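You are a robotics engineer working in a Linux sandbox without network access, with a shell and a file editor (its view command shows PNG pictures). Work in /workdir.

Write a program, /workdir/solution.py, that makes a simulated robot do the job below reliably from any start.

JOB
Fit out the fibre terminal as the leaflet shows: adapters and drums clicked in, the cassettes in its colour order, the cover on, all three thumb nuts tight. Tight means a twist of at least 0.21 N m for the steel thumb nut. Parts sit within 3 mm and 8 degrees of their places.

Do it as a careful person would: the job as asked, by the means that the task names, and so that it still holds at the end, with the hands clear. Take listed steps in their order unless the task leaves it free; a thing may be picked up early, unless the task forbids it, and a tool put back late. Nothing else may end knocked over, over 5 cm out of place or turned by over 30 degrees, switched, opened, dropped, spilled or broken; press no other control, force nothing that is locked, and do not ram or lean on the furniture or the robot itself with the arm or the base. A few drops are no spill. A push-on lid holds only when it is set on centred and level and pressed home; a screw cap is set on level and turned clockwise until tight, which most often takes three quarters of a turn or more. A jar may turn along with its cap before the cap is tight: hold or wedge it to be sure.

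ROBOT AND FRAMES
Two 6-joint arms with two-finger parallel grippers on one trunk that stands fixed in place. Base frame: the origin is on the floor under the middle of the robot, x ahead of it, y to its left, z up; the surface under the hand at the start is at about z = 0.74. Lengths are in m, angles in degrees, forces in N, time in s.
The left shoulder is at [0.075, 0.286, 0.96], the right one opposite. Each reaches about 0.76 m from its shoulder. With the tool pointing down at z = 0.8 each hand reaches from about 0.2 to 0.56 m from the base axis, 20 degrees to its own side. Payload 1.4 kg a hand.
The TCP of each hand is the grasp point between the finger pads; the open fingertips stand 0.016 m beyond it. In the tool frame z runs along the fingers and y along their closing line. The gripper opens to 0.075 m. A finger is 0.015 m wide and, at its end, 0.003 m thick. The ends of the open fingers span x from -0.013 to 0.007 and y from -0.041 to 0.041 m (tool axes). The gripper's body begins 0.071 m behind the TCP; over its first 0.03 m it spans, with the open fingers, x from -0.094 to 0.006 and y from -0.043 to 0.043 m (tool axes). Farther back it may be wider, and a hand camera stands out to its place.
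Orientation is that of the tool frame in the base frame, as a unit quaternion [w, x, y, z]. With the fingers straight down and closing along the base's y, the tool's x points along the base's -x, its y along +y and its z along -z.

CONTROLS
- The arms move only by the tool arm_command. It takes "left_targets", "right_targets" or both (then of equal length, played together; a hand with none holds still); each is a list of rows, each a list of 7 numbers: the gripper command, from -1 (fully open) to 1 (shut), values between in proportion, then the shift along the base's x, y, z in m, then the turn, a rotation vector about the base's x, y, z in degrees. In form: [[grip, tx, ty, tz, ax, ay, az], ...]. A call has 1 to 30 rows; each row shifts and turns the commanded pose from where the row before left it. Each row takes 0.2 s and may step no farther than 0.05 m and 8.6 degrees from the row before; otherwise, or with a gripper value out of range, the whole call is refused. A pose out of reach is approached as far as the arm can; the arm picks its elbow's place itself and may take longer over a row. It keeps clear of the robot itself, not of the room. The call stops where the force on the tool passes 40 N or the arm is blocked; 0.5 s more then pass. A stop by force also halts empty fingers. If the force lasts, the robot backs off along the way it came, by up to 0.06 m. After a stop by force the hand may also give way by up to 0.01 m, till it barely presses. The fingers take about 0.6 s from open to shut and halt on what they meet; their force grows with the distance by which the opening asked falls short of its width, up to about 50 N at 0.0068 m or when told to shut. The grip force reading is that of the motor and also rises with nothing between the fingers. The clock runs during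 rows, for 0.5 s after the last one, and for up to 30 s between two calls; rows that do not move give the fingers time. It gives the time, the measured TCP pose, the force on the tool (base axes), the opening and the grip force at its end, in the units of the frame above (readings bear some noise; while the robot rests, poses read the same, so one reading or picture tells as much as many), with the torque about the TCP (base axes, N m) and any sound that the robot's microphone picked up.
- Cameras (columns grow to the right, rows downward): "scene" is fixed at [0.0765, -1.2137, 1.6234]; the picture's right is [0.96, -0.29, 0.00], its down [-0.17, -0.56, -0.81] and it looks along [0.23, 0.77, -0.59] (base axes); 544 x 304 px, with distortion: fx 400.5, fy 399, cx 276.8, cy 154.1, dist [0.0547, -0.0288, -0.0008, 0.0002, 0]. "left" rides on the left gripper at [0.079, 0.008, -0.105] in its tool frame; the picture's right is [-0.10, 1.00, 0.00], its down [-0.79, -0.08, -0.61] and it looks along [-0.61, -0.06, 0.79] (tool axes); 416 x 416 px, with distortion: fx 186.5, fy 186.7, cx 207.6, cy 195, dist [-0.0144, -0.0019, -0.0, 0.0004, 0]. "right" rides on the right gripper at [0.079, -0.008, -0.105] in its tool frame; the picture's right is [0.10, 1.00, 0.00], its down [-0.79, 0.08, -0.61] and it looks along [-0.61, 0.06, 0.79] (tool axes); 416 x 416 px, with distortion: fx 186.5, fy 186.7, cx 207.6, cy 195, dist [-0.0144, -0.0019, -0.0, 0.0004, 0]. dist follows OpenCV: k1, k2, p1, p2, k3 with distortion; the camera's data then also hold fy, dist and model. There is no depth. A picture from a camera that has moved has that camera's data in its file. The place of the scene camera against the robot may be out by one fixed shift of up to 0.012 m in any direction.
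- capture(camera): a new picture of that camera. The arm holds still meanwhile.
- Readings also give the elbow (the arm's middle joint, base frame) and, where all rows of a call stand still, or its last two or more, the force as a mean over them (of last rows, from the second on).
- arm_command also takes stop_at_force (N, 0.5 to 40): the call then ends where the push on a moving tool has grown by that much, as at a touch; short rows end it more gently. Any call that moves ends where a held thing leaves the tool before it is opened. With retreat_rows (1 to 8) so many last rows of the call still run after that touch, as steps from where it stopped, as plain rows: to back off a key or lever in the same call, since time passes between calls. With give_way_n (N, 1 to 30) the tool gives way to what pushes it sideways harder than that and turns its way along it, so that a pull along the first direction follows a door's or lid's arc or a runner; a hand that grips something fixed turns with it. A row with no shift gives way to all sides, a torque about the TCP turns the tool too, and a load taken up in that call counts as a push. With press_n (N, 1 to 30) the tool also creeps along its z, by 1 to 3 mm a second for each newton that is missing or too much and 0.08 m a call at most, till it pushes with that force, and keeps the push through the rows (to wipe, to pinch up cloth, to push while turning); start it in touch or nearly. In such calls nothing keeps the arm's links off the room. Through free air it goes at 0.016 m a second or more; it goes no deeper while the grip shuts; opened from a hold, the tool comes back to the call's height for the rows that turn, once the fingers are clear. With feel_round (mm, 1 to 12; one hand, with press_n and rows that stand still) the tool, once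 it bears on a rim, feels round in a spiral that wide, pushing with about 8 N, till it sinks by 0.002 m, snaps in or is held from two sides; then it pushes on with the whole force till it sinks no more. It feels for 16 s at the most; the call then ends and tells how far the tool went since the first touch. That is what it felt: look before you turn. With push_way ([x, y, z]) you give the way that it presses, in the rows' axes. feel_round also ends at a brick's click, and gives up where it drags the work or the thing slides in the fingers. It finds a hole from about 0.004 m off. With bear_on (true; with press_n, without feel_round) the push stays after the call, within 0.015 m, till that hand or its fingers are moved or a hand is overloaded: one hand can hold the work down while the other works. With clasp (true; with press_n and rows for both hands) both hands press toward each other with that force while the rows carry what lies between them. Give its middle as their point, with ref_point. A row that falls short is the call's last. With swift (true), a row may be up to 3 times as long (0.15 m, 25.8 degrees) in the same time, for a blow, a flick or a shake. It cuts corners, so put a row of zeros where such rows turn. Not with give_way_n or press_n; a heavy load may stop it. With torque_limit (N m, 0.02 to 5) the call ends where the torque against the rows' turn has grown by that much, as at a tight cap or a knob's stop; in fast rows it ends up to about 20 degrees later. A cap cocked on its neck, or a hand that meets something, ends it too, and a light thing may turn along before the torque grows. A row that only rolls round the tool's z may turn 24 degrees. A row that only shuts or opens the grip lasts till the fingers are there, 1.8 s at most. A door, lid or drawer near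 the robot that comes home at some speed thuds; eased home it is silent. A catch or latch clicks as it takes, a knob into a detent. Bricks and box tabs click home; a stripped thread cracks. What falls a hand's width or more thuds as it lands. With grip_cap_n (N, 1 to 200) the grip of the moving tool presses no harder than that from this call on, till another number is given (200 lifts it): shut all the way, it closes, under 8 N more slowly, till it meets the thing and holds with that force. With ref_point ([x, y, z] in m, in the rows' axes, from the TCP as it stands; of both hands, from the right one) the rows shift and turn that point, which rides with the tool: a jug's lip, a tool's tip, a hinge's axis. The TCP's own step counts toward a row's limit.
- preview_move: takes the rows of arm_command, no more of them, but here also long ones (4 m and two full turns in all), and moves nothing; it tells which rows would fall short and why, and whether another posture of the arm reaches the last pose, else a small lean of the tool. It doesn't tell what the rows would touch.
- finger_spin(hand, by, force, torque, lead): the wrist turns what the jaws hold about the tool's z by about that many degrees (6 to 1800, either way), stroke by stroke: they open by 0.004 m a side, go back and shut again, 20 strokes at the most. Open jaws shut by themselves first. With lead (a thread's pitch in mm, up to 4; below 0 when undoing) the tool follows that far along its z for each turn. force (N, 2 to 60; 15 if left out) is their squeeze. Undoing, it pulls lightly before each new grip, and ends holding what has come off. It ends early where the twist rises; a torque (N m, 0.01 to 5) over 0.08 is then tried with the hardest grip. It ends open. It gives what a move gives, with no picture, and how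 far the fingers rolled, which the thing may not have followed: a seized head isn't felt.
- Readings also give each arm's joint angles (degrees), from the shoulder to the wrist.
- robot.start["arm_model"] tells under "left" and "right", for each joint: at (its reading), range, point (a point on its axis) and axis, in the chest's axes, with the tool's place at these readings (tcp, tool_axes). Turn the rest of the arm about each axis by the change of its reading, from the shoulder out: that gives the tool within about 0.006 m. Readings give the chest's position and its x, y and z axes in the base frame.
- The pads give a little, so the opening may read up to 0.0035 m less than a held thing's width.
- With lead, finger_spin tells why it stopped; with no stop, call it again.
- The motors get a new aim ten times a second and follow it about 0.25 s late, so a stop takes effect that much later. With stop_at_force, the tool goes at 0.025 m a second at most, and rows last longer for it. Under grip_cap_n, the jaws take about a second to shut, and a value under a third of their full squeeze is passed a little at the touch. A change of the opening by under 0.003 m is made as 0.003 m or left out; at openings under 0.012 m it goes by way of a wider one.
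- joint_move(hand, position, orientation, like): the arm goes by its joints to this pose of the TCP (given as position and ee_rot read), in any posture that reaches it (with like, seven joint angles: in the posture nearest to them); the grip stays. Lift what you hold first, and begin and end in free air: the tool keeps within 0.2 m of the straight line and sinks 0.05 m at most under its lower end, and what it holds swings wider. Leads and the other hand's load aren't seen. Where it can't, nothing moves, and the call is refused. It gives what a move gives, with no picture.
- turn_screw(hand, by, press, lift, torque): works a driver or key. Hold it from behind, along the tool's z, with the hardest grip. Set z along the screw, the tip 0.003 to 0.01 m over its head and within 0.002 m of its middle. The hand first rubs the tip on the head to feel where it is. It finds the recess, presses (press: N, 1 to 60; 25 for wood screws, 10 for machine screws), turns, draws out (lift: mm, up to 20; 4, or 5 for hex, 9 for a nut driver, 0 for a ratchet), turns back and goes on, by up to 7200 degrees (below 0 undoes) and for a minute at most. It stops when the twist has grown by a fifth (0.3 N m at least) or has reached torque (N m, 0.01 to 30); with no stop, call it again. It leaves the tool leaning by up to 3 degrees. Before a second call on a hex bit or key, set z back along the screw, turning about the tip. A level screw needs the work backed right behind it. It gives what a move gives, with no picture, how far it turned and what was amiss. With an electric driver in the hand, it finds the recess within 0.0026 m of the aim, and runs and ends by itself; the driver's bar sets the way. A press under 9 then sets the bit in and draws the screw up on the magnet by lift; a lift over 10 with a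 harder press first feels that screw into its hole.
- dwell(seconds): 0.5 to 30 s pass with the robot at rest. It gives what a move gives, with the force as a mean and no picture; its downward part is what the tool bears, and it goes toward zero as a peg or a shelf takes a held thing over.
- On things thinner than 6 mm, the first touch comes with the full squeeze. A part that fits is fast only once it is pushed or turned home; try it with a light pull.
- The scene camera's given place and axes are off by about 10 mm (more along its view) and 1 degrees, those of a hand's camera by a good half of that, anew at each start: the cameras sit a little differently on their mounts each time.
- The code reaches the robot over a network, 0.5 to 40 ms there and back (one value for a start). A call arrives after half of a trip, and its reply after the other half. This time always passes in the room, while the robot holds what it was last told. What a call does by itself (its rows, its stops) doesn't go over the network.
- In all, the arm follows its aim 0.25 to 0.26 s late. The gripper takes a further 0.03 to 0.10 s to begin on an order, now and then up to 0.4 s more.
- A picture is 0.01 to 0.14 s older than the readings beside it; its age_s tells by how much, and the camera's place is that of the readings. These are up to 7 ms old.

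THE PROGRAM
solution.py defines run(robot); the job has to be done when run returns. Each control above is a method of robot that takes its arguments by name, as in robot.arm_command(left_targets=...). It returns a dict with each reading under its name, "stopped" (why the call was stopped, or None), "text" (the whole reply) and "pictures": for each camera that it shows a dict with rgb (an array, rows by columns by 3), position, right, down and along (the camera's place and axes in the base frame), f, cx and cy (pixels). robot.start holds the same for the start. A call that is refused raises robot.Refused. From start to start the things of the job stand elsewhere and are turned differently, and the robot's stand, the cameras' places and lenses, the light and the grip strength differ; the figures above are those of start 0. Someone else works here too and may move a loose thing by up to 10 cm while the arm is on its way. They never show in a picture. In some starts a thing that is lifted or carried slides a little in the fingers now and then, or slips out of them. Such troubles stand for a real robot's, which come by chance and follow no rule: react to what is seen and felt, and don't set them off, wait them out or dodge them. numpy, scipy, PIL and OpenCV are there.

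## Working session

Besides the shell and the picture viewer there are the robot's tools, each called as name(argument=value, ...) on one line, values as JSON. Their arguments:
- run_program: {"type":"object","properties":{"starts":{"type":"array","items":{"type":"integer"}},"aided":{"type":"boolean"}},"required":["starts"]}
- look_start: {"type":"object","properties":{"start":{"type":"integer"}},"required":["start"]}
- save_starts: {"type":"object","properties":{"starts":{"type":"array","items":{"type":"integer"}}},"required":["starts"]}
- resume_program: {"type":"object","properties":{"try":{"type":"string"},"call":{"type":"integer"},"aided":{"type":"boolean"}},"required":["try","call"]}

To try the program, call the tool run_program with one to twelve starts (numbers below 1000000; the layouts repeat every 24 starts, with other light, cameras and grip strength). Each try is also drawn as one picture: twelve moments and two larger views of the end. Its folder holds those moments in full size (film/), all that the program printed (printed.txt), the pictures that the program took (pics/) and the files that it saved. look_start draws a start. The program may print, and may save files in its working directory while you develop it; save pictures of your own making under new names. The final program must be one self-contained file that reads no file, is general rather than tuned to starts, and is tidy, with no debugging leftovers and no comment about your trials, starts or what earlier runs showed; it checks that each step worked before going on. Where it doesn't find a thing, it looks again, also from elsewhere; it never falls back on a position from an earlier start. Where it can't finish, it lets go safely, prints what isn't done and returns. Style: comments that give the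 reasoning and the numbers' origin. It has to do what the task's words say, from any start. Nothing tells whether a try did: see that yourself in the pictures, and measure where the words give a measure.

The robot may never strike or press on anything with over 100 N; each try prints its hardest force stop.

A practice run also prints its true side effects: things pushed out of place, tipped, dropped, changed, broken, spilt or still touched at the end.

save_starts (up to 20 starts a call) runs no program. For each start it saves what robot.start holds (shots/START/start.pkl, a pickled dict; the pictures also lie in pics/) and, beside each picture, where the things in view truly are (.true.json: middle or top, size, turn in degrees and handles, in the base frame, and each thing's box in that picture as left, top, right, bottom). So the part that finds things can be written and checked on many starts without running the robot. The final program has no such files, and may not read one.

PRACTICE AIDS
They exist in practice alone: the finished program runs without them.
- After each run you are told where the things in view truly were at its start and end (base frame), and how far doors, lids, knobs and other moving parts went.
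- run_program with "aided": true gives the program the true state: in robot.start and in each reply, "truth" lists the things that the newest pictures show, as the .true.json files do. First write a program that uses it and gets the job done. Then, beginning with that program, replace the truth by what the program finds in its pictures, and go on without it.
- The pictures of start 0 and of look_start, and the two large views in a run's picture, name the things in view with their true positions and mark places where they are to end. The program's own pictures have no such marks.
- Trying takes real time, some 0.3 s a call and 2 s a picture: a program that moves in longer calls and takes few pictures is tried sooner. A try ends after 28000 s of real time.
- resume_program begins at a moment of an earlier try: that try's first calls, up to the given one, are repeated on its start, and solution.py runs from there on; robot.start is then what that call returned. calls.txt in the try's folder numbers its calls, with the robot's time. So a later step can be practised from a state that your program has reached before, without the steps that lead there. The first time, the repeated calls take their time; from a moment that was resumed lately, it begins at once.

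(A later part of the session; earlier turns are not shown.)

```bash
cd /workdir; cat src/f_bench.py
```

```text
# --------------------------------------------------------------- the bench

CROSSING = 112  # least height of a hand between places: the handle of the fitted cover is 90 high


class Thing:
    """A part, at a pose on the bench or on its seat in the housing, or a fixture."""

    def __init__(self, kind, pose):
        self.kind, self.pose, self.seat = kind, pose, None
        self.held = False
        self.former = []  # poses that it was moved away from

    @property
    def upright(self):
        return self.pose[2, 2] > np.cos(8 * DEG)

    def gap(self, kind, poses):
        """Room in plan view between this thing and one of that kind at each pose, up to 80 mm."""
        room = np.minimum(self.kind.beyond(self.pose, poses[:, :3, 3]) - kind.radius, 80)
        near = room < 80
        inside = room[near] + kind.radius - kind.half.min()
        room[near] = np.minimum(kind.beyond(poses[near], apply(self.pose, self.kind.outline)).min(-1), inside)
        return np.minimum(room, 80)


class Bench:
    """What is known of the work place, and how the cameras find it out."""

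    def __init__(self, robot):
        self.arms = [Arm(robot, name) for name in SHOULDERS]
        self.housing = Thing(HOUSING, flat(540, 0))  # only where to look first
        self.things = []
        self.fixtures = [Thing(TRUNK, np.eye(4))]
        self.strip = self.leaflet = self.table = None
        self.parked = set()
        self.surveys = 0

    @property
    def loose(self):
        return [thing for thing in self.things if not thing.seat and not thing.held]

    def set_housing(self, pose):
        self.housing.pose = pose
        for thing in self.things:
            if thing.seat:
                thing.pose = pose @ thing.seat.pose

    def forget(self, thing):
        self.things.remove(thing)
        if thing.seat:
            thing.seat.thing, thing.seat.fast = None, False

    def obstacles(self, *but):
        return [t for t in [self.housing] + self.things + self.fixtures if t not in but and not t.held]

    def screens(self, *but):
        """Things that may hide others from a camera."""
        return [(t.kind.shape, t.pose) for t in self.things if t not in but and not t.held and t.kind is not COVER]

    def on_table(self, kind, poses):
        """How far the footprint lies inside the table's edges at each pose."""
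        corners = apply(poses, kind.outline if kind.round else kind.corners)[..., :2]
        return np.minimum(corners - self.table[0], self.table[1] - corners).min((-1, -2))

    def clearance(self, arm, poses, opening, obstacles):
        """The least room round the hand at each pose, beyond a margin, up to 8 mm.

        The margin is 1.5 mm at the fingertips and grows by 0.04 of the distance
        from them, for a tool that leans two degrees more than it should.
        """
        points = hand_points(opening, arm.mount)
        margin = 1.5 + 0.04 * np.linalg.norm(points - TIP[:3, 3], axis=1)
        world = apply(poses, points)
        room = np.where(points[:, 2] < 0, world[..., 2], np.inf)
        for thing in obstacles:
            hull = thing.kind.hull
            if len(poses) and apart(poses, thing.pose).min() < hull.radius + 200:
                local = apply(inverse(thing.pose), world)
                near = ((local > hull.low - 15) & (local < hull.high + 15)).all(-1)
                room[near] = np.minimum(room[near], hull.distance(local[near]))
        return np.minimum((room - margin).min(1), 8)

    # ---- moving a camera about

    def travel(self, arm, goal, opening=None):
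        """Take one hand to a pose, with the other out of its way."""
        for other in self.arms:
            if other is not arm:
                self.park(other)
        self.parked.discard(arm)
        # At the crossing height the leaflet has leant 40 mm back from its foot.
        fence = apply(self.leaflet.pose, LEAFLET.outline)[:, 0].min() + 20 if self.leaflet else np.inf
        arm.cross(goal, CROSSING, fence, opening)

    def park(self, arm):
        if arm not in self.parked:
            arm.cross(frame([270, 420 * arm.side, 230], pointing(25 * DEG * arm.side, 0)), CROSSING, np.inf)
            self.parked.add(arm)

    def vantages(self, arm, target, distances):
        """Poses that show the target from these distances, 16 degrees from the tool's z,
        in the half of the picture that the fingers leave free; also their tilts and rolls."""
        heading = np.arctan2(*(target - arm.shoulder)[1::-1])
        yaw, tilt, roll, distance = mesh(heading + span(30, 30) * DEG, np.arange(0, 41, 8) * DEG,
                                         span(90, 30) * DEG, distances)
        R = pointing(yaw, tilt, roll)
        sight = arm.mount[:3, 3] + np.outer(distance, [-np.sin(16 * DEG), 0, np.cos(16 * DEG)])
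        poses = frame(target - np.einsum("nij,nj->ni", R, sight), R)
        good = (arm.leeway(poses) > 5) & (poses[:, 2, 3] > CROSSING) & (poses[:, 1, 3] * arm.side > -170)
        good[good] = self.clearance(arm, raised(poses[good], -25), WIDEST, self.obstacles()) > 5
        return poses[good], tilt[good], roll[good]

    def look_at(self, arm, target, distance, turn=0.0):
        """A picture of the target from as steeply above as may be, with a roll near turn (degrees)."""
        poses, tilt, roll = self.vantages(arm, np.asarray(target, float), np.multiply(distance, [1, 1.2, 1.5, 1.9]))
        if not len(poses):
            raise Trouble(f"the {arm.name} camera cannot get a view")
        far = np.linalg.norm(poses[:, :3, 3] - target, axis=1)
        best = poses[np.argmin(tilt / DEG + 0.25 * abs(roll / DEG - turn) + 0.15 * far)]
        self.travel(arm, best, None if arm.thing else WIDEST)
        return arm.look()

    def nearest_arm(self, point):
        return min(self.arms, key=lambda arm: abs(arm.shoulder[1] - point[1]) + 80 * (arm in self.parked))

    # ---- the housing, and the arms' errors

    @property
    def covered(self):
        return any(thing.seat and thing.kind is COVER for thing in self.things)

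    def sight_housing(self, shot, reach, others=()):
        """The housing as this picture shows it near where it is expected, or None."""
        others = self.screens() + list(others)
        shape = CLOSED if self.covered else HOUSING.shape
        # A cover in the hand dims the edges behind it.
        dimmed = 0.08 * (self.covered or any(arm.thing and arm.thing.kind is COVER for arm in self.arms))
        best = (None, 0)
        for reach in sorted({reach, 25}):
            pose, share = refind_housing(shot, self.housing.pose, reach, others, shape=shape)
            DEV.fit(shot, 'closed' if self.covered else 'housing', pose, share)  #dbg
            DEV('housing', DEV.six(step_to(self.housing.pose, pose)), share)  #dbg
            # A fit that barely moves the housing needs less evidence than one that does.
            moved_by = abs(apply(pose, HOUSING.corners) - apply(self.housing.pose, HOUSING.corners)).max()
            level = not self.table or (abs(pose[2, 3]) < 12 and pose[2, 2] > np.cos(3 * DEG))
            merit = level * (share + dimmed - (0.54 if moved_by < 6 else 0.63))
            best = max(best, (pose, merit), key=lambda result: result[1])
            if merit > 0.14:
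                break
        return best[0]

    def seek_housing(self, arm):
        """Look for the housing from one place after another; the picture and its pose in it."""
        for dx, dy, turn in ((0, 0, 0), (0, 0, -60), (-70, 50, 30), (70, -50, -30), (-70, -70, 0), (70, 70, 60)):
            shot = self.look_at(arm, self.housing.pose[:3, 3] + [dx, dy, 0], 360, turn * arm.side)
            pose = self.sight_housing(shot, 25)
            pose = find_housing(shot) if pose is None else pose
            if pose is not None:
                self.set_housing(levelled(pose))
                return shot, pose
        raise Trouble("the housing is not to be seen")

    def calibrate(self):
        """Find each arm's joint offsets from views of the housing in very different postures."""
        sightings = []
        for arm in self.arms:
            arm.find_fingers([Shot(arm.robot.start["pictures"][arm.name], arm)])
        for arm in self.arms:
            shot, pose = self.seek_housing(arm)
            own = [(shot, inverse(shot.pose) @ pose)]
            poses = self.vantages(arm, self.housing.pose[:3, 3], (270, 350))[0]
            angles = backward(arm.shoulder, poses)[0] * [3, 2, 2, 1.5, 1.5, 0.5]  # by their usual ranges
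            chosen = [np.linalg.norm(angles - angles.mean(0), axis=1).argmax()]
            while len(chosen) < 7:
                chosen.append(np.linalg.norm(angles[:, None] - angles[chosen], axis=2).min(1).argmax())
            for i in sorted(chosen, key=lambda i: angles[i, 5] * arm.side):
                self.fit_arms(sightings + own)
                self.travel(arm, poses[i])
                shot = arm.look()
                pose = self.sight_housing(shot, 25)
                pose = find_housing(shot) if pose is None else pose
                if pose is not None:
                    own.append((shot, inverse(shot.pose) @ pose))
            arm.find_fingers([shot for shot, _ in own])
            sightings += own
        self.fit_arms(sightings)

    def fit_arms(self, sightings):
        """Joint offsets, camera leans and the housing's place that best explain the sightings.

        A sighting is good to about 1 mm and 0.25 degrees, and one far off counts for little.
        Offsets are expected within 3 degrees, a camera's lean about the fingertips within 0.4.
        """
        def unpack(x):
            for arm, part in zip(self.arms, x[3:].reshape(2, 9)):
                arm.offsets, arm.lean = part[:6], part[6:]
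            return flat(*x[:3])

        def misses(x):
            housing = unpack(x)
            steps = [step_to(housing, shot.arm.true_pose(shot.q) @ shot.arm.mount @ seen) for shot, seen in sightings]
            steps = np.array(steps) / np.repeat([1, 0.25 * DEG], 3)
            size = (steps ** 2).mean(1, keepdims=True) / 6 + 1e-9
            steps *= np.sqrt(np.log1p(size) / size)
            return np.r_[steps.ravel(), x[3:] / np.tile(np.repeat([3, 0.4], [6, 3]) * DEG, 2)]

        x = np.concatenate([self.housing.pose[:2, 3], [yaw_of(self.housing.pose)]]
                           + [np.r_[arm.offsets, arm.lean] for arm in self.arms])
        result = least_squares(misses, x, x_scale=np.r_[100, 100, np.ones(19)], method="lm", xtol=1e-4, ftol=1e-4)
        self.set_housing(unpack(result.x))
        DEV('fit_arms', len(sightings), result.x[:2], result.x[2:] / DEG, 'rms', np.sqrt((result.fun[:-18].reshape(-1, 6) ** 2).mean(1)))  #dbg

    # ---- the table and the loose parts

    def survey(self):
        """Pictures of the whole table. Each further survey takes them from other places."""
        x, y, turn = ((0, 0, 0), (-50, 70, 60), (50, -60, -60), (0, 110, -30))[self.surveys % 4]
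        self.surveys += 1
        places = ((500, 130), (340, 130), (340, 400), (500, 400), (660, 400), (660, 130))
        return [self.look_at(arm, [a + x, (b + y) * arm.side, 0], 330, turn)
                for arm in sorted(self.arms, key=lambda arm: arm in self.parked) for a, b in places]

    def map_table(self, shots):
        """Find the table's edges, the dark strip and the leaflet, steep views counting most."""
        xs, ys = np.arange(150, 1000, 3), np.arange(-800, 800, 3)

        def level(z):
            return np.stack(np.broadcast_arrays(xs[:, None], ys, z), -1)

        def share(colour, z):
            grid, votes, weights = level(z), 0, 1e-4
            for shot in shots:
                way = shot.pose[:3, 3] - grid
                weight = shot.shows(grid) * (way[..., 2] / np.linalg.norm(way, axis=-1)) ** 8
                votes = votes + weight * shot.sample(shot.pixels(grid), shot.colours[colour].astype(np.float32))
                weights = weights + weight
            return votes / weights

        bare = share("table", 0)
        front = xs[np.argmax(bare[:, abs(ys) < 450].mean(1) > 0.5)]
        sides = ys[bare[(xs > front) & (xs < front + 450)].mean(0) > 0.5]
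        self.table = [[front, sides.min()], [front + 640, sides.max()]]
        # The strip lies along the front edge, and the leaflet stands at the back.
        depth = (xs[:, None] - front) * (ys > sides.min() + 20) * (ys < sides.max() - 20)
        depth = depth * (HOUSING.beyond(self.housing.pose, level(0)) > 15)
        dark = (share("black", STRIP.height) - bare) * (depth > 30) * (depth < 130)
        self.strip = Thing(STRIP, best_oblong(dark, xs, ys, STRIP.half, (0, 9), 90 + span(4, 1)))
        taken = (1 - 2 * bare) * (depth > 390) * (depth < 640)
        self.leaflet = Thing(LEAFLET, best_oblong(taken, xs, ys, LEAFLET.half - [5, 0], (0, 20), -90 + span(12, 1.5)))
        self.fixtures += [self.strip, self.leaflet]
        DEV('table', np.ravel(self.table), 'strip', DEV.xyw(self.strip.pose), 'leaflet', DEV.xyw(self.leaflet.pose))  #dbg

    def rests(self, kind, pose):
        """How a part at about this pose may be lying: as it is or, if it is an adapter,
        flat on the table, flat across the strip, or leaning on the strip's end."""
        along, across, _ = (inverse(self.strip.pose) @ pose)[:3, 3]
        past_end = abs(along) - STRIP.half[0]
        if kind not in (SINGLE, TWIN) or abs(across) > 20 or past_end > 25:
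            return [pose]
        square = yaw_of(pose) + wrapped(yaw_of(self.strip.pose) - yaw_of(pose), np.pi)
        rests = [flat(*pose[:2, 3], yaw, STRIP.height) for yaw in (yaw_of(pose), square) if past_end < 10]
        if past_end > -15:
            outward = np.sign(along * np.cos(square - yaw_of(self.strip.pose)))
            rests += [flat(*pose[:2, 3], square, 6) @ frame(R=rot(1, outward * tilt * DEG)) for tilt in (16, 25)]
        return rests + [levelled(pose)] * bool(past_end > 0)

    def sight(self, shot, kind, pose, reach, others, akin=True):
        """A loose part's pose in a picture, within reach of a guess, and how sure that is (up to 1)."""
        turns = [0] if kind.round else span(reach / 2, 3)
        pose = best_painted(shot, kind, around(pose, span(reach, max(2, reach / 10)), turns), others, akin)[0]
        results = []
        for rest in self.rests(kind, pose):
            level = rest[2, 2] > np.cos(8 * DEG)
            rest = slid_along_view(shot, pose, step_to(pose, rest))
            poses = around(rest, span(4, max(1, kind.radius / 80)), [0] if kind.round else span(min(8, 400 / kind.radius), 1.5))
            found, share = shot.search(kind.shape, poses, STANDING if level else LEANING, others)
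            match = paint_match(shot, kind, found[None], others, akin)[0][0]
            DEV.fit(shot, kind.name, found, share, f'm{match:.2f}')  #dbg
            # The fit may have drifted along the view, and a round part's turn means nothing.
            found = slid_along_view(shot, found, np.r_[found[:3, :3].T @ UP * (rest - found)[2, 3], 0, 0, 0])
            found = frame(found[:3, 3], rest[:3, :3]) if kind.round else levelled(found, rest[2, 3]) if level else found
            results.append((found, min(share + 0.15 * (kind is COVER), match + 0.1) + 0.05 * level))
        return max(results, key=lambda result: result[1])

    def take_stock(self, shots):
        """Add the parts that these pictures show and that are not yet known.

        A true part shows in most of the pictures that have its place in view, though up to
        30 mm elsewhere; steep views count most.
        """
        def weight(shot, pose):
            return (1 + (apart(shot.pose, pose) / shot.pose[2, 3]) ** 2) ** -2

        def namesakes(pose):
            near = [min(spots[shot], key=lambda s: apart(s[1], pose), default=None) for shot in shots]
            return [(shot, s) for shot, s in zip(shots, near) if s and apart(s[1], pose) < 30]

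        def support(pose):
            votes = {shot: match for shot, (match, _) in namesakes(pose)}
            views = [shot for shot in shots if shot in votes or paint_match(shot, kind, pose[None], screens)[1][0]]
            return np.average([votes.get(shot, 0) for shot in views] + [0], weights=[weight(s, pose) for s in views] + [0.1])

        def claim(pose):
            for shot, taken in namesakes(pose):
                spots[shot] = [s for s in spots[shot] if s is not taken]

        for kind in KINDS:
            known = [thing for thing in self.things if thing.kind is kind]
            if len(known) == kind.count:
                continue
            screens = self.screens(*known) + [(HOUSING.shape, self.housing.pose)]
            spots = {shot: spot(shot, kind, 0, screens) for shot in shots}
            for thing in known:
                claim(thing.pose)
            while len(known) < kind.count:
                rated = [(support(pose) * match ** 0.5, weight(shot, pose), shot, pose)
                         for shot in shots for match, pose in spots[shot] if self.is_vacant(kind, pose)]
                score, _, shot, pose = max(rated, key=lambda r: r[0] * r[1] ** 0.3, default=(0, 0, 0, 0))
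                if score < 0.25:
                    break
                claim(pose)
                pose, sureness = self.sight(shot, kind, pose, 4, screens, akin=False)
                DEV.stock(kind, score, pose, sureness)  #dbg
                if sureness > 0.3:
                    known.append(Thing(kind, pose))
                    self.things.append(known[-1])
            DEV.rest(kind, [(support(pose) * match ** 0.5, pose) for shot in shots for match, pose in spots[shot] if self.is_vacant(kind, pose)])  #dbg

    def is_vacant(self, kind, pose):
        """Whether a part could lie here: on the table, and not in something else."""
        others = [t for t in self.obstacles() if t is not self.strip or kind not in (SINGLE, TWIN)]
        return self.on_table(kind, pose) > -15 and all(
            t.gap(kind, pose[None])[0] > -7 - kind.radius / 8 and t.kind.beyond(t.pose, pose[:3, 3]) > 6 for t in others)
```

```bash
cd /workdir; cat src/g_hands.py
```

```text
# ---------------------------------------------------------------- handling

Grip = namedtuple("Grip", "cost arm hold heading blockers")
GAPE, RELEASE = 14, 9  # how much wider than a part the jaws open to take it, and to leave it
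# The jaws fix a part but for a small slide along the pads and a pitch about their closing line.
GRIPPED = np.array([3, 0.3, 0.3, 0.3 * DEG, 2 * DEG, 0.5 * DEG])
SLID = np.array([8, 0.4, 8, 0.5 * DEG, 15 * DEG, 1 * DEG])
SEATED = np.array([0.4, 0.4, 5, 2 * DEG, 2 * DEG, 1 * DEG])
OVER_POSTS = 86  # a part's underside at this height clears all of the open housing


def tool_for(grip, pose):
    return pose @ flat(0, 0, grip.heading) @ grip.hold.pose


def tip_height(tool):
    return apply(tool, FINGERTIPS)[..., 2].min(-1)


class Handling(Bench):
    """The motions: take, put down, fit, press, screw, rake and slide."""

    def __init__(self, robot):
        super().__init__(robot)
        self.lost_at = None  # where a part that is missing was last
        self.housing_in_doubt = False

    # ---- seeing what is at hand

    def refind(self, shot, thing, reach):
        """Take a loose part's pose from this picture. One that is not there is forgotten."""
        pose, sureness = self.sight(shot, thing.kind, thing.pose, reach, self.screens(thing))
        DEV('refind', thing.kind.name, DEV.six(step_to(thing.pose, pose)), sureness)  #dbg
        if sureness < 0.4:
            self.forget(thing)
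            self.lost_at = thing.pose[:3, 3]
            raise Trouble(f"the {thing.kind.name} is not where it was")
        thing.pose = pose

    def refind_neighbours(self, shot, thing):
        """Places from different pictures disagree by up to 15 mm, too much for the fingers' room."""
        for other in self.loose + [self.strip]:
            if other is not thing and other.gap(thing.kind, thing.pose[None])[0] < 45:
                pose, sureness = self.sight(shot, other.kind, other.pose, 14, self.screens(other))
                if sureness > 0.55 and apart(pose, thing.pose) > 15:
                    other.pose = pose

    def check_grip(self, arm, shot):
        """Find the held part in a picture; it may have slid in the fingers or out of them."""
        thing, kind = arm.thing, arm.thing.kind
        if arm.opening < arm.hold.width - 7:
            self.dropped(arm)
        order = [1, 0, 2, 4, 3, 5] if arm.hold.turn else slice(None)
        along = flat(0, 0, arm.hold.turn * DEG)
        expected = shot.tool @ arm.grip

        def search(xs, zs, pitches, spread):
            x, z, pitch = mesh(xs, zs, np.multiply(pitches, DEG))
            poses = expected @ along @ frame(np.c_[x, 0 * x, z], rot(1, pitch)) @ inverse(along)
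            return shot.search(kind.shape, poses, spread[order], tries=2)

        pose, share = search(span(4, 0.7), [0], [0], GRIPPED)
        slid, slid_share = search(span(12, 1), span(10, 2), span(6, 1.5) if kind is COVER else span(24, 4), SLID)
        DEV('grip', arm.opening, DEV.six(step_to(expected, pose)), share, 'free', DEV.six(step_to(expected, slid)), slid_share)  #dbg
        if slid_share - 0.008 * np.linalg.norm(step_to(pose, slid)[:3]) > share + 0.09:
            pose, share = slid, slid_share
        DEV.fit(shot, kind.name, pose, share, 'grip')  #dbg
        if share > 0.35:
            arm.grip = inverse(shot.tool) @ pose
        thing.pose = arm.load

    def dropped(self, arm):
        thing = arm.thing
        self.lost_at, arm.thing, arm.weight = arm.tool[:3, 3] * [1, 1, 0], None, 0.0
        self.forget(thing)
        raise Trouble(f"the {thing.kind.name} has left the fingers")

    def check_housing(self, shot, reach, others=()):
        """Take the housing's pose as this arm sees it, so that the arm's own errors drop out."""
        pose = self.sight_housing(shot, reach, others)
        if pose is None:
            self.housing_in_doubt = True
            raise Trouble("the housing is not where it was")
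        self.set_housing(pose)

    def observe(self, arm, reach):
        """Measure the held part and the housing in one picture."""
        shot = arm.look()
        self.check_grip(arm, shot)
        self.check_housing(shot, reach, [(arm.thing.kind.shape, arm.load)])
        return shot

    # ---- taking and putting down

    def take(self, thing, grip):
        arm, hold, kind = grip.arm, grip.hold, thing.kind
        opening = min(hold.width + GAPE, WIDEST)
        near = kind.height - hold.tip + 5
        self.travel(arm, raised(tool_for(grip, thing.pose), near + 40), opening)
        for reach in (24, 6):
            shot, before = arm.look(), thing.pose
            self.refind(shot, thing, reach)
            if reach > 6:
                self.refind_neighbours(shot, thing)
            # A round part, or one turned by half a turn, may come back with another heading.
            grip = grip._replace(heading=grip.heading + self.same_heading(kind, before, thing.pose))
            tool = tool_for(grip, thing.pose)
            if arm.leeway(tool) < -4 or self.clearance(arm, tool[None], opening, self.obstacles())[0] < -2:
                raise Trouble(f"the {kind.name} cannot be taken as planned")
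            arm.settle(raised(tool, near), (1.5, 1.5, 2.5), 3)
        # The fingertips feel for the table, or the cover's top, which pictures place less well.
        ground = thing.pose[2, 3] + LID if kind is COVER else 0
        sunk, error = raised(tool, ground - tip_height(tool)), 0
        if self.clearance(arm, sunk[None], opening, self.obstacles(thing))[0] > -1:
            arm.touch(raised(sunk, -1))
            error = np.clip(tip_height(arm.tool) - ground + 0.5, -7, 7)
        if tool[2, 3] - sunk[2, 3] > 0.5:
            arm.settle(raised(tool, error), (2, 2, 1), 3)
        part = raised(thing.pose @ flat(0, 0, grip.heading), error)
        self.grasp(arm, thing, hold, part)
        DEV('took', kind.name, 'error', error, arm.opening, DEV.six(step_to(inverse(hold.pose), arm.grip)))  #dbg
        arm.line(raised(arm.goal, 35 + 40 * (tip_height(tool) > 14 and kind is not COVER)))
        self.check_grip(arm, arm.look())

    @staticmethod
    def same_heading(kind, before, after):
        turn = yaw_of(before) - yaw_of(after)
        return turn if kind.round else np.pi * np.round(turn / np.pi)

    def grasp(self, arm, thing, hold, part):
        """Shut the jaws on a part at this pose. They centre it and turn it square to them."""
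        arm.jaws(SHUT, grip_cap_n=200)
        if abs(arm.opening - hold.width + 1) > 5:
            arm.jaws(hold.width + GAPE)
            arm.line(raised(arm.goal, 40))
            raise Trouble(f"the jaws did not shut properly on the {thing.kind.name}")
        ideal = inverse(hold.pose)
        free = [0, 1, 1, 1, 0, 0] if hold.turn else [1, 0, 1, 0, 1, 0]
        arm.grip = nudged(ideal, step_to(ideal, inverse(arm.tool) @ part) * free)
        arm.thing, arm.hold, thing.held = thing, hold, True
        arm.weight = 2.0 * (thing.kind is COVER)

    def let_go(self, arm, wider):
        """Ease the push, open, and rise clear of the part."""
        thing, arm.weight = arm.thing, 0.0
        thing.pose, thing.held, arm.thing = arm.load, False, None
        arm.jaws(arm.hold.width + wider)
        arm.line(raised(arm.goal, thing.kind.height - arm.hold.tip + 35))

    def put(self, arm, pose):
        """Stand the held part on the table."""
        thing = arm.thing
        self.travel(arm, raised(pose @ inverse(arm.grip), 45))
        self.check_grip(arm, arm.look())
        tool = pose @ inverse(arm.grip)
        arm.settle(raised(tool, 12), (3, 3, 3), 2)
        arm.touch(raised(tool, -2), 2)
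        self.let_go(arm, GAPE)
        thing.pose = levelled(thing.pose)
        self.refind(arm.look(), thing, 12)

    # ---- fitting

    def place_of(self, seat, heading):
        return self.housing.pose @ seat.pose @ flat(0, 0, heading)

    def fit(self, seat, grip):
        """Bring the held part to its seat, ease it into the guides, and press or screw it home."""
        arm, thing = grip.arm, grip.arm.thing

        def tool(height=0.0):
            return raised(self.place_of(seat, grip.heading) @ inverse(arm.grip), height)

        def offset():
            return step_to(self.place_of(seat, grip.heading), arm.load)

        high = max(OVER_POSTS - seat.pose[2, 3], seat.depth + 22)
        self.travel(arm, tool(high))
        self.observe(arm, 15)
        if arm.leeway(tool()) < -6 or self.clearance(arm, tool()[None], arm.hold.width, self.obstacles())[0] < -2.5:
            raise Trouble(f"the {seat.name} cannot be fitted as it is held")
        arm.settle(tool(high - 8), (2, 2, 3), 2)
        entered = seat.depth - min(5.5, seat.depth - 2.5) if thing.kind is not NUT else seat.depth - 2
        for attempt in range(5):
            arm.settle(tool(seat.depth + 6), tries=2)
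            self.observe(arm, 5)
            arm.settle(tool(seat.depth + 5), tries=2)
            arm.touch(tool(seat.depth - 3))
            DEV('landed', DEV.six(offset()), 'entered', entered)  #dbg
            if offset()[2] > entered:
                self.anchor(arm, seat, grip.heading)
            for round_ in range(3):
                if offset()[2] > entered:
                    self.wiggle(arm, tool(min(offset()[2], seat.depth) - 3), 1.5 + 0.7 * round_, (-1) ** round_)
                    DEV('wiggled', DEV.six(offset()))  #dbg
            if offset()[2] <= entered:
                self.observe(arm, 2.5)
                DEV('inside', DEV.six(offset()))  #dbg
                if offset()[2] <= entered + 1.5 and np.hypot(*offset()[:2]) < 3:
                    break
        else:
            arm.line(tool(high))
            raise Trouble(f"the {seat.name} does not enter its guides")
        if thing.kind is NUT:
            return self.screw(seat, grip)
        arm.touch(tool())
        if offset()[2] > 3.5 and seat.push:
            self.wiggle(arm, tool(-4), 2.5, 1)
        clicked = self.press(arm, tool(), seat.push, offset)
        self.let_go(arm, RELEASE)
        self.inspect(arm.look(), seat, thing)
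        seat.fast = seat.fast and clicked

    def anchor(self, arm, seat, heading):
        """A part that rests on its guides is at a known height, which a picture judges less
        well than its direction; so it is moved along the line of sight to that height."""
        place = self.place_of(seat, heading)
        eye = apply(inverse(place), self.observe(arm, 2.5).pose[:3, 3])
        place = self.place_of(seat, heading)
        seen = apply(inverse(place), arm.load[:3, 3])
        rest = seat.depth - 0.3
        if -2 < seen[2] - rest < 7 and (seat.kind not in CASSETTES or seen[2] > rest - 1):
            seen = eye + (seen - eye) * (rest - eye[2]) / (seen[2] - eye[2])
            arm.grip = inverse(arm.tool) @ frame(apply(place, seen), arm.load[:3, :3])
        DEV('rested', DEV.six(step_to(place, arm.load)))  #dbg

    def wiggle(self, arm, tool, force, sense):
        """Push down with 3 N while a sideways force goes round twice and the part turns a
        little to and fro. This overcomes friction, and the guides' bevels do the rest."""
        centre = frame((tool @ arm.grip)[:3, 3])
        aims = []
        for i, way in enumerate(np.tile(circle(6)[::sense], (2, 1))):
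            turn = 0 if arm.thing.kind.round else np.sin(i * np.pi / 2) * min(1.5 * DEG, 1.5 / arm.thing.kind.radius)
            aims.append(arm.aim_for(centre @ flat(0, 0, turn) @ inverse(centre) @ tool, force * way - 3 * UP))
        arm.goal = tool
        arm.play(aims + [arm.aim_for(tool, -3 * UP)])

    def press(self, arm, tool, push, offset=None):
        """Press with the given force or, without one, harder and harder till it clicks."""
        arm.heard, arm.goal = "", tool
        try:
            for force in [push] if push else (15, 21, 26, 30, 34, 37):
                arm.line(tool, force, stride=12)
                DEV('push', force, offset and DEV.six(offset()), arm.force, arm.heard)  #dbg
                if "snap" in arm.heard:
                    break
            arm.line(tool, 1.5, stride=25)
        except Trouble as trouble:
            DEV('press stopped', trouble, arm.heard)  #dbg
            if arm.thing and arm.opening < arm.hold.width - 7:
                self.dropped(arm)
        return bool(push) or "snap" in arm.heard

    def inspect(self, shot, seat, thing):
        """Check that a part sits on its seat; it is fast if it is also right down."""
        kind = thing.kind
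        seat.thing, thing.seat, seat.fast = thing, seat, False
        self.set_housing(self.housing.pose)
        self.check_housing(shot, 7.5)
        others = self.screens(thing) + [(HOUSING.shape, self.housing.pose)]
        pose, share = shot.search(kind.shape, raised(thing.pose, span(seat.depth / 2 + 1, 1)[:, None] + seat.depth / 2), SEATED, others)
        miss = step_to(thing.pose, pose)
        DEV.fit(shot, kind.name, pose, share, 'seated')  #dbg
        DEV('INSPECT', seat.name, DEV.six(miss), share)  #dbg
        seat.fast = share > 0.35 and miss[2] < 2.5
        self.set_housing(levelled(self.housing.pose))

    def poke(self, seat, arm, tool):
        """Press a part home with the shut fingertips; tool is in the axes of the housing."""
        thing = seat.thing
        self.travel(arm, raised(self.housing.pose @ tool, OVER_POSTS - tip_height(tool)), 30)
        self.check_housing(arm.look(), 15)
        arm.settle(raised(self.housing.pose @ tool, 25), (2, 2, 3), 2)
        self.check_housing(arm.look(), 5)
        arm.settle(raised(self.housing.pose @ tool, 10), opening=SHUT)
        arm.touch(self.housing.pose @ tool)
        clicked = self.press(arm, self.housing.pose @ tool, seat.push)
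        arm.line(raised(arm.goal, 40), opening=60)
        self.inspect(arm.look(), seat, thing)
        return clicked

    # ---- thumb nuts

    def screw(self, seat, grip):
        """Run a nut down by strokes of the whole hand about the stud, and tighten it."""
        arm, hold, thing = grip.arm, grip.hold, grip.arm.thing
        place = self.place_of(seat, 0)
        axis = frame([*arm.load[:2, 3], place[2, 3]], place[:3, :3])
        # The stroke runs clockwise over the headings that are in reach and clear.
        headings = grip.heading + span(105, 7.5)[::-1] * DEG
        tools = axis @ flat(0, 0, headings) @ hold.pose
        bad = (arm.leeway(tools) < 0) | (self.clearance(arm, tools, hold.width + GAPE, self.obstacles()) < -0.5)
        middle = len(headings) // 2
        bad[middle] = False
        runs = np.cumsum(bad)
        headings = headings[(runs == runs[middle]) & ~bad]
        DEV('stroke', headings[[0, -1]] / DEG, grip.heading / DEG, hold.tilt)  #dbg

        def turn(headings, pose, down=0.0, twist=0.0, **options):
            tools = axis @ flat(0, 0, headings) @ pose
            arm.goal = tools[-1]
            arm.play([arm.aim_for(tool, -down * UP, -twist) for tool in tools], **options)

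        DEV.nut(self, seat, grip, axis, headings, turn)  #dbg

    # ---- sliding things on the table

    def rake(self, thing, arm, tool, shift):
        """Press the shut fingertips on a part, and draw it along by so much."""
        self.travel(arm, raised(tool, 45), 50)
        point = apply(inverse(thing.pose), apply(tool, TIP[:3, 3]))
        before = thing.pose
        self.refind(arm.look(), thing, 24)
        after = thing.pose @ flat(0, 0, self.same_heading(thing.kind, before, thing.pose))
        tool = moved(tool, apply(after, point) - apply(before, point))
        arm.settle(raised(tool, 14), (2, 2, 3), 3, opening=SHUT)
        down = 7 if thing.kind is COVER else 3
        arm.touch(raised(tool, -1), down)
        length = np.linalg.norm(shift)
        tools = [moved(tool, shift * share - UP) for share in np.linspace(0, 1, int(length / 8) + 2)]
        arm.goal = tools[-1]
        # The table rubs with about half the load.
        arm.play([arm.aim_for(pose, down * (0.5 * shift / length - UP)) for pose in tools])
        DEV('raked', thing.kind.name, shift, DEV.six(step_to(arm.goal, arm.tool)))  #dbg
        arm.goal = arm.tool
        arm.line(raised(arm.goal, 45))
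        self.forget(thing)
        self.lost_at = thing.pose[:3, 3] + shift

    def slide(self, grip, path):
        """Take the housing by a wall and slide it through these poses."""
        arm = grip.arm
        self.travel(arm, raised(tool_for(grip, self.housing.pose), OVER_POSTS - 16), grip.hold.width + 20)
        for reach, height in ((15, 26), (5, 0)):
            self.check_housing(arm.look(), reach)
            if apart(self.housing.pose, path[0]) > 20:
                raise Trouble("the housing has moved")
            arm.settle(raised(tool_for(grip, self.housing.pose), height), (2, 2, 2), 3)
        arm.jaws(SHUT, grip_cap_n=200)
        held = inverse(self.housing.pose) @ arm.tool
        if arm.opening < grip.hold.width + 4:
            feet, aims = HOUSING.corners[::2], []
            for a, b in zip(path, path[1:]):
                # Friction at the four corners, 4.5 N in all, is made up for in advance.
                ways = apply(b, feet) - apply(a, feet)
                forces = 4.5 / 4 * ways / (np.linalg.norm(ways, axis=1, keepdims=True) + 1)
                for pose in (between(a, b, share) for share in (1 / 3, 2 / 3, 1)):
                    tool = raised(pose, self.housing.pose[2, 3]) @ held
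                    twist = np.cross(apply(pose, feet) - tool[:3, 3], forces)[:, 2].sum()
                    aims.append(arm.aim_for(tool, forces.sum(0), twist))
            try:
                arm.play(aims)
            finally:
                self.set_housing(levelled(arm.tool @ inverse(held)))
            DEV('slid', DEV.xyw(path[0]), DEV.xyw(path[-1]), DEV.xyw(self.housing.pose), arm.opening, arm.wrench)  #dbg
            arm.goal = arm.tool
            arm.line(arm.goal)
        arm.jaws(grip.hold.width + 20)
        arm.line(raised(arm.goal, OVER_POSTS - 16))
        self.check_housing(arm.look(), 25)
        self.set_housing(levelled(self.housing.pose))
```

```bash
cd /workdir; cat src/h_plan.py
```

```text
# ---------------------------------------------------------------- planning
#
# Ways to do a thing are compared by cost. One unit is about what ten degrees of
# tilt, 10 mm less leeway or 1.5 mm less room add to the risk.

STAGING, CLEARING = 5.0, 6.0  # costs of putting a part down on the way, and of moving another aside


def effort(arm, hold, tools, spare=0.0):
    """Cost of these tool poses for the arm alone; infinite with less than spare leeway."""
    leeway = np.minimum(arm.leeway(tools), arm.leeway(raised(tools, 45)) + 12) - spare
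    cost = abs(hold.tilt - 8) / 10 + 1.5 * hold.rough + np.maximum(20 - leeway, 0) / 10
    return np.where(leeway > 0, cost, np.inf)


def crowding(room):
    return np.where(room > 0, 0.7 * np.maximum(4 - room, 0), np.inf)


def over_stroke(costs):
    """A nut needs strokes of 60 degrees about a heading, and is sooner done with 120."""
    def worst(steps):
        return np.max([np.roll(costs, i, -1) for i in range(-steps, steps + 1)], 0)

    return np.minimum(worst(2) + 1.5, worst(4))


def fitting_holds(kind):
    return [hold for hold in kind.holds if not hold.rough and hold.tilt <= (16 if kind is NUT else 35)]


class Job(Handling):
    """Decides, again after every action, what brings the leaflet's next step nearer."""

    def __init__(self, robot):
        super().__init__(robot)
        self.steps = leaflet_steps()
        self.pokes = Counter()

    def open_steps(self):
        steps = [[seat for seat in step if not seat.fast] for step in self.steps]
        return [step for step in steps if step]

    # ---- grips

    def rated(self, arm, tools, opening, costs, own=None, ignored=()):
        """These costs with those of the hand's surroundings, and the loose things in its way."""
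        costs, good, blockers = costs.copy(), np.flatnonzero(np.isfinite(costs)), defaultdict(list)
        movable = [thing for thing in self.loose if thing is not own and thing not in ignored]
        room = self.clearance(arm, tools[good], opening, self.obstacles(*movable, *ignored))
        good, room = good[room > 0], room[room > 0]
        costs[np.setdiff1d(np.arange(len(costs)), good)] = np.inf
        for thing in movable:
            if len(good) and apart(tools[good], thing.pose).min() < thing.kind.radius + 150:
                free = self.clearance(arm, tools[good], opening, [thing])
                room = np.where(free > 0, np.minimum(room, free), room)
                for i in good[free <= 0]:
                    blockers[i].append(thing)
                    costs[i] += CLEARING
        costs[good] += crowding(room)
        return costs, blockers

    def grips(self, holds, pose, gape, own=None, strokes=False):
        """The best grip for each arm and hold on a part at this pose, the cheapest first."""
        found = []
        for arm, hold in itertools.product(self.arms, holds):
            tools = pose @ hold.poses
            costs, blockers = self.rated(arm, tools, min(hold.width + gape, WIDEST), effort(arm, hold, tools), own)
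            costs = over_stroke(costs) if strokes else costs
            costs = costs + abs(backward(arm.shoulder, tools)[0][:, 5]) / (120 * DEG)
            i = costs.argmin()
            if np.isfinite(costs[i]):
                found.append(Grip(costs[i], arm, hold, hold.headings[i], blockers[i]))
        return sorted(found, key=lambda grip: grip.cost)

    def picks(self, thing):
        return self.grips(thing.kind.holds, thing.pose, GAPE, thing)

    def fits(self, seat):
        return self.grips(fitting_holds(seat.kind), self.place_of(seat, 0), RELEASE, strokes=seat.kind is NUT)

    # ---- moving parts about

    def free_spots(self, thing, keep_clear=()):
        """Poses on the table with room for a part, and a cost for being tight or far."""
        kind = thing.kind
        yaws = [0] if kind.round else np.arange(0, 180, 22.5) * DEG
        spots = flat(*mesh(np.arange(self.table[0][0] + 30, 640, 25), span(620, 25), yaws))
        spots = spots[self.on_table(kind, spots) > (-20 if kind is COVER else 15)]
        for old in thing.former + [thing.pose] * (not thing.held):
            spots = spots[(apart(spots, old) > 30) | (abs(wrapped(yaw_of(spots) - yaw_of(old), np.pi)) * (not kind.round) > 15 * DEG)]
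        room = np.full(len(spots), 80.0)
        for other in self.obstacles(thing) + list(keep_clear):
            room = np.minimum(room, other.gap(kind, spots))
            spots, room = spots[room > 14], room[room > 14]
        return spots, np.maximum(45 - room, 0) / 12 + apart(spots, thing.pose) / 400

    def best_spot(self, thing, picks, fits, keep_clear=()):
        """The cheapest (cost, pick, pose) to put a part down so that one of the fits can follow, or
        at least so that their arm can fetch it. Without fits, either arm should be able to."""
        spots, base = self.free_spots(thing, keep_clear)
        own = [fit.arm for fit in fits] or self.arms
        nexts = [(fit.arm, fit.hold, fit.cost) for fit in fits]
        nexts += [(arm, hold, 2 * STAGING * bool(fits)) for arm in set(own) for hold in thing.kind.holds[1:len(TILTS)]]
        efforts, checked = {}, {}

        def hoped(arm, hold):
            if (arm, hold) not in efforts:
                efforts[arm, hold] = effort(arm, hold, spots[:, None] @ hold.poses, spare=8)
            return efforts[arm, hold].min(1)

        def actual(arm, hold, i):
            if (arm, hold, i) not in checked:
                costs, blockers = self.rated(arm, spots[i] @ hold.poses, hold.width + GAPE + 4, efforts[arm, hold][i], ignored=[thing])
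                costs[list(blockers)] = np.inf
                checked[arm, hold, i] = costs.min(), hold.headings[costs.argmin()]
            return checked[arm, hold, i]

        # Reach alone gives a least cost for all at once; the room for the hand is checked from the best on.
        firsts = np.array([pick.cost + base + hoped(pick.arm, pick.hold) for pick in picks])
        seconds = np.array([extra + hoped(arm, hold) for arm, hold, extra in nexts])
        best = (np.inf, None, None)
        for _ in range(600 if len(spots) else 0):
            totals = firsts.min(0) + seconds.min(0)
            i = totals.argmin()
            if totals[i] >= best[0] - 0.3:
                break
            a, b = firsts[:, i].argmin(), seconds[:, i].argmin()
            cost, heading = actual(picks[a].arm, picks[a].hold, i)
            firsts[a, i] = picks[a].cost + base[i] + cost
            seconds[b, i] = nexts[b][2] + actual(*nexts[b][:2], i)[0]
            if firsts[a, i] + seconds[b, i] < best[0]:
                best = (firsts[a, i] + seconds[b, i], picks[a], spots[i] @ flat(0, 0, heading))
        return best

    def best_rake(self, thing):
        """The cheapest (cost, arm, tool, shift, blockers) to draw a part towards an arm."""
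        kind, options = thing.kind, []
        for arm in self.arms:
            home = (arm.shoulder - thing.pose[:3, 3]) * [1, 1, 0]
            heading, distance = np.arctan2(-home[1], -home[0]), np.linalg.norm(home)
            points = apply(thing.pose, kind.handles)
            point = points[np.argmax(points @ home)]
            yaw, tilt, roll = mesh(heading + span(20, 20) * DEG, np.arange(10, 59, 8) * DEG, span(84, 28) * DEG)
            tools = frame(R=pointing(yaw, tilt, roll)) @ inverse(TIP)
            tools = moved(tools, point - np.outer(tip_height(tools), UP))
            for turn, length in itertools.product(span(60, 20) * DEG, (45, 90, 135)):
                shift = rot(2, turn) @ home * length / distance
                gain = min(distance - np.linalg.norm(home - shift), distance - 480)
                swept = self.trail(thing, point, shift)
                hit = [t for t in self.obstacles(thing) if t.gap(kind, swept).min() < min(8, t.gap(kind, swept[:1])[0] - 2)]
                if gain < 15 or not set(hit) <= set(self.loose) or self.on_table(kind, swept).min() < 0:
                    continue
                leeway = np.minimum(arm.leeway(tools), arm.leeway(moved(tools, shift)))
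                costs = np.where(leeway > 0, tilt / DEG / 15 + np.maximum(15 - leeway, 0) / 8, np.inf)
                costs[np.argsort(costs)[12:]] = np.inf
                blockers = defaultdict(list)
                for share in (0, 0.5, 1):
                    costs, more = self.rated(arm, raised(moved(tools, share * shift), 4), SHUT, costs, ignored=[thing])
                    for i, things in more.items():
                        blockers[i] += things
                i = costs.argmin()
                options.append((costs[i] + CLEARING * len(hit) - gain / 25, arm, tools[i], shift, hit + blockers[i]))
        return min(options, key=lambda option: option[0], default=(np.inf,) * 5)

    @staticmethod
    def trail(thing, point, shift):
        """Poses of a part that is drawn by a point: it trails behind like a cart."""
        poses, count = [thing.pose], int(np.linalg.norm(shift) / 9)
        for _ in range(count):
            lever = (point - poses[-1][:3, 3]) * [1, 1, 0]
            turn = np.cross(lever, shift / count)[2] / (lever @ lever + 0.6 * thing.kind.radius ** 2)
            poses.append(frame(point + shift / count) @ flat(0, 0, turn) @ frame(-point) @ poses[-1])
            point = point + shift / count
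        return np.array(poses)

    def transfer(self, thing, fits=(), keep_clear=(), waiting=()):
        """One action towards having the part at a better place. Those waiting for that
        are not moved for it in turn."""
        waiting = {thing, *waiting}
        picks = [pick for pick in self.picks(thing) if not waiting & set(pick.blockers)]
        cost, pick, spot = self.best_spot(thing, picks, fits, keep_clear) if picks else (np.inf, None, None)
        if pick and not pick.blockers:
            DEV('PLAN stage', thing.kind.name, pick.arm.name, pick.hold.tilt, DEV.xyw(thing.pose), '->', DEV.xyw(spot), cost)  #dbg
            thing.former.append(thing.pose)
            self.take(thing, pick)
            return self.put(pick.arm, spot)
        if picks and not pick:
            return self.relocate(away_from=thing)
        cost, arm, tool, shift, blockers = self.best_rake(thing)
        if np.isfinite(cost) and not blockers and thing.pose[2, 3] < 2:
            DEV('PLAN rake', thing.kind.name, arm.name, DEV.xyw(thing.pose), shift, DEV.xyw(tool)[4], cost)  #dbg
            return self.rake(thing, arm, tool, shift)
        blockers = pick.blockers if pick else [t for t in blockers if t not in waiting] if np.isfinite(cost) else []
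        if blockers:
            way = [Thing(thing.kind, moved(thing.pose, share * (0 if pick else shift))) for share in (0, 0.5, 1)]
            return self.transfer(blockers[0], (), [*keep_clear, *way], waiting)
        if self.housing.gap(thing.kind, thing.pose[None])[0] > 79:
            raise Trouble(f"the {thing.kind.name} is out of reach")
        self.relocate(away_from=thing)

    # ---- moving the housing

    def seat_costs(self, seat, poses):
        """Cost of fitting a seat with the housing at each pose, with leeway to spare."""
        seats = list(itertools.takewhile(lambda other: other is not seat, itertools.chain(*self.steps)))
        around_it = [Thing(HOUSING, np.eye(4))] + [Thing(other.kind, other.pose) for other in seats]
        best = np.full(len(poses), np.inf)
        for arm, hold in itertools.product(self.arms, fitting_holds(seat.kind)):
            tools = seat.pose @ hold.poses
            crowded = crowding(self.clearance(arm, tools, hold.width + RELEASE, around_it) - 0.3)
            # A part on the other arm's side has to be passed over, which for the cover takes much room.
            if all(t.pose[1, 3] * arm.side < -130 for t in self.loose if t.kind is seat.kind):
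                crowded += STAGING * (3 if seat.kind is COVER else 0.7)
            near = np.flatnonzero(apart(poses @ seat.pose, frame(arm.shoulder)) < 540 + 3.5 * hold.tilt)
            for part in np.array_split(near, len(near) // 500 + 1):
                costs = np.full((len(part), len(tools)), np.inf)
                usable = np.isfinite(crowded)
                costs[:, usable] = effort(arm, hold, poses[part, None] @ tools[usable], spare=10) + crowded[usable]
                best[part] = np.minimum(best[part], (over_stroke(costs) if seat.kind is NUT else costs).min(1))
        return best

    def housing_paths(self):
        """Cheapest ways (mm) to slide the housing to the poses of a grid about its own."""
        x, y, yaw = *self.housing.pose[:2, 3], yaw_of(self.housing.pose)
        xs, ys, yaws = x + span(200, 16), y + span(340, 20), yaw + np.arange(36) * 10 * DEG
        poses = flat(*np.meshgrid(xs, ys, yaws, indexing="ij"))
        toll = np.where(self.on_table(HOUSING, poses) > -15, 1.0, np.inf)
        for thing in self.fixtures + self.loose:
            now = thing.gap(HOUSING, self.housing.pose[None])[0]
            # The footprint repeats after half a turn.
            room = np.stack([thing.gap(HOUSING, row[:, :18].reshape(-1, 4, 4)).reshape(-1, 18) for row in poses])
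            room = np.tile(room, 2)
            price = np.inf if thing in self.fixtures else 25 if thing.kind is COVER else 6
            toll += np.where(room < min(8, now - 1), price, np.maximum(20 - room, 0) / 30)
        index = np.arange(toll.size).reshape(toll.shape)
        padded = np.pad(np.pad(index, ((1, 1), (1, 1), (0, 0)), "edge"), ((0, 0), (0, 0), (1, 1)), "wrap")
        links = []
        for i, j, k in itertools.product(range(3), repeat=3):
            to = padded[i:i + len(xs), j:j + len(ys), k:k + len(yaws)]
            cost = (1 + np.linalg.norm(np.multiply([i - 1, j - 1, k - 1], [16, 20, 26]))) * toll.ravel()[to]
            good = np.isfinite(cost + toll) & (to != index)
            links.append(np.c_[cost[good], index[good], to[good]])
        cost, a, b = np.vstack(links).T
        start = index[len(xs) // 2, len(ys) // 2, 0]
        lengths, before = csgraph.dijkstra(csr_matrix((cost, (a, b)), (toll.size,) * 2), indices=start, return_predecessors=True)
        return poses.reshape(-1, 4, 4), lengths, before

    def choose_place(self, poses, lengths, away_from):
        """The pose for the housing that serves the most of the steps to come, soonest."""
        nodes = np.argsort(lengths)[:min(np.isfinite(lengths).sum(), 7000)]
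        if away_from:
            now = self.housing.gap(away_from.kind, away_from.pose[None])[0]
            nodes = nodes[away_from.gap(HOUSING, poses[nodes]) > min(now + 40, 79)]
        steps = self.open_steps()
        if len(steps) > 1 and steps[-2][0].kind is COVER:  # with the cover on, the walls cannot be held
            steps[-2:] = [steps[-2] + steps[-1]]
        scores, alive = lengths[nodes] / 80, np.arange(len(nodes))
        for n, step in enumerate(steps):
            costs = np.array([self.seat_costs(seat, poses[nodes[alive]]) for seat in step])
            served = np.isfinite(costs).all(0)
            if n == 0 and not away_from:
                scores[alive] += np.where(served, 0, np.where(np.isfinite(costs).any(0), 10, np.inf))
            alive = alive[served]
            scores[alive] += costs[:, served].mean(0) / 4 - 2
        scores[alive] -= 4
        if not np.isfinite(scores).any():
            raise Trouble("there is no better place for the housing")
        DEV('PLAN place', DEV.xyw(self.housing.pose), '->', DEV.xyw(poses[nodes[scores.argmin()]]), lengths[nodes[scores.argmin()]], 'all' * (scores.argmin() in alive), len(nodes))  #dbg
        return nodes[scores.argmin()]

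    def relocate(self, away_from=None):
        """Slide the housing to a better place, clearing the way and changing grips as needed."""
        poses, lengths, before = self.housing_paths()
        node = self.choose_place(poses, lengths, away_from)
        path = [node]
        while before[path[0]] >= 0:
            path.insert(0, before[path[0]])
        path = poses[path]
        lane = [Thing(HOUSING, pose) for pose in path[::2]] + [Thing(HOUSING, path[-1])]
        for _ in range(16):
            misses = np.linalg.norm(apply(path, HOUSING.corners) - apply(self.housing.pose, HOUSING.corners), axis=-1).max(1)
            path = path[misses.argmin():]
            if len(path) == 1 and misses.min() < 12:
                return
            ahead = np.array([self.housing.pose, *path[min(1, len(path) - 1):]])
            self.complete_stock()
            hit = [t for t in self.loose if t.gap(HOUSING, ahead).min() < min(5, t.gap(HOUSING, ahead[:1])[0] - 2)]
            if not hit:
                grip, count = self.best_slide(ahead)
                hit = grip.blockers
            if hit:
                self.transfer(hit[0], keep_clear=lane, waiting=[self.housing])
            else:
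                DEV('PLAN slide', grip.arm.name, grip.hold.tilt, count, len(ahead))  #dbg
                self.slide(grip, ahead[:count])

    def best_slide(self, path):
        """The grip on the housing that serves best along the path, and for how many of its poses."""
        options = []
        for arm, hold in itertools.product(self.arms, BY_HANDLE if self.covered else HOUSING.holds):
            for heading, pose in zip(hold.headings, hold.poses):
                tools = path @ pose
                inside = [t for t in self.obstacles() if t.seat or t is self.housing]
                room = self.clearance(arm, tools[:1], hold.width + 20, inside)
                costs = effort(arm, hold, tools, spare=8) + crowding(room)
                count = int(np.isfinite(costs).cumprod().sum())
                if count > 1:
                    costs, blockers = self.rated(arm, tools[:count], hold.width + 20, costs[:count], ignored=inside)
                    count = int(np.isfinite(costs).cumprod().sum())
                    count = min([i for i in blockers if i > 1] + [count])
                if count > 1:
                    # A pull or push through the middle turns the housing least against the pads.
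                    way = (path[count - 1] - path[0])[:2, 3]
                    lever = (tools[0] - path[0])[:2, 3]
                    skew = abs(lever[0] * way[1] - lever[1] * way[0]) / (np.linalg.norm(way) + 40)
                    cost = costs[:count].mean() + skew / 50 + 8 * (1 - count / len(path))
                    options.append((Grip(cost, arm, hold, heading, blockers[0] + blockers[1]), count))
        if not options:
            raise Trouble("the housing cannot be held")
        return min(options, key=lambda option: option[0].cost)

    # ---- the job

    def complete_stock(self):
        """Look for missing parts: where one was lost, then over the whole table."""
        def missing():
            return [kind for kind in KINDS if sum(thing.kind is kind for thing in self.things) < kind.count]

        if self.housing_in_doubt:
            self.seek_housing(self.nearest_arm(self.housing.pose[:3, 3]))
            self.housing_in_doubt = False
        if self.lost_at is not None:
            place, self.lost_at = self.lost_at, None
            arm = self.nearest_arm(place)
            for turn in (0, 60, -60):
                if missing():
                    self.take_stock([self.look_at(arm, place, 260, turn)])
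        while missing() and self.surveys < self.surveys_due:
            self.take_stock(self.survey())

    def advance(self, seats):
        """One action for these seats, which may be fitted in any order."""
        for seat in seats:
            if seat.thing:
                return self.secure(seat)
        self.complete_stock()
        options, stray = [], []
        picks = {thing: self.picks(thing) for thing in self.loose if any(seat.kind is thing.kind for seat in seats)}
        if not picks:
            self.surveys_due += 1
            raise Trouble(f"the {seats[0].kind.name} is not to be seen")
        for order, seat in enumerate(seats):
            fits = self.fits(seat)
            if seat.kind is COVER and not all(self.fits(nut) for nut in self.steps[-1]):
                continue
            for thing in picks:
                if thing.kind is seat.kind and fits:
                    stray.append((not picks[thing], fits[0].cost, thing, fits))
                    options += [(pick.cost + fit.cost + 0.3 * order, thing, pick, seat, fit, fits)
                                for pick, fit in itertools.product(picks[thing], fits)
                                if pick.arm is fit.arm and pick.hold is fit.hold]
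        if not stray:
            return self.relocate()
        if not options:
            return self.transfer(*min(stray, key=lambda option: option[:2])[2:])
        cost, thing, pick, seat, fit, fits = min(options, key=lambda option: option[0])
        if cost > 7 and self.best_spot(thing, picks[thing], fits)[0] + STAGING < cost:
            return self.transfer(thing, fits)
        blockers = pick.blockers + fit.blockers
        if set(blockers) - {thing}:
            return self.transfer((set(blockers) - {thing}).pop(), keep_clear=[self.housing, thing], waiting=[thing])
        DEV('PLAN fit', seat.name, pick.arm.name, pick.hold.tilt, pick.cost, fit.cost)  #dbg
        self.take(thing, pick)
        self.fit(seat, fit)

    def secure(self, seat):
        """Press home a part that is on its seat but has not clicked or is not right down."""
        self.pokes[seat] += 1
        options = []
        for arm in self.arms:
            yaw, tilt = mesh(np.arange(0, 360, 15) * DEG, np.array([0, 8, 16, 24]) * DEG)
            tools = frame(R=pointing(yaw, tilt)) @ inverse(TIP)
            tools = seat.pose @ moved(tools, seat.kind.button - np.outer(tip_height(tools), UP))
            world = self.housing.pose @ tools
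            costs = np.where(arm.leeway(world) > 0, tilt / DEG / 10 + np.maximum(20 - arm.leeway(world), 0) / 10, np.inf)
            costs = self.rated(arm, raised(world, 3), SHUT, costs, ignored=[seat.thing])[0]
            options.append((costs.min(), arm, tools[costs.argmin()]))
        cost, arm, tool = min(options, key=lambda option: option[0])
        if not np.isfinite(cost):
            return self.relocate()
        clicked = self.poke(seat, arm, tool)
        # A part that is right down and has borne the hardest push twice cannot click any more.
        seat.fast = seat.fast and (clicked or self.pokes[seat] > 1)

    def recover(self):
        """Put down whatever is held, and lift the hands."""
        for arm in self.arms:
            if arm.thing:
                if arm.opening < arm.hold.width - 7:
                    self.dropped(arm)
                spot = self.best_spot(arm.thing, [Grip(0, arm, arm.hold, 0, [])], ())[2]
                self.put(arm, arm.thing.pose if spot is None else spot)

    def work(self):
        self.calibrate()
        shots = self.survey()
        self.surveys_due = 2
        self.map_table(shots)
        self.take_stock(shots)
        setbacks, progress = 0, 0
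        while self.open_steps() and setbacks < 25:
            try:
                self.recover()
                self.advance(self.open_steps()[0])
            except Trouble as trouble:
                print("Setback:", trouble)
                DEV('TROUBLE', trouble)  #dbg
            done = sum(seat.fast for step in self.steps for seat in step)
            setbacks, progress = (0, done) if done > progress else (setbacks + 1, progress)
        for arm in self.arms:
            self.park(arm)


def run(robot):
    robot = DEV.watch(robot)  #dbg
    job = Job(robot)
    job.work()
    print("Not done:", [seat.name for step in job.open_steps() for seat in step])
```

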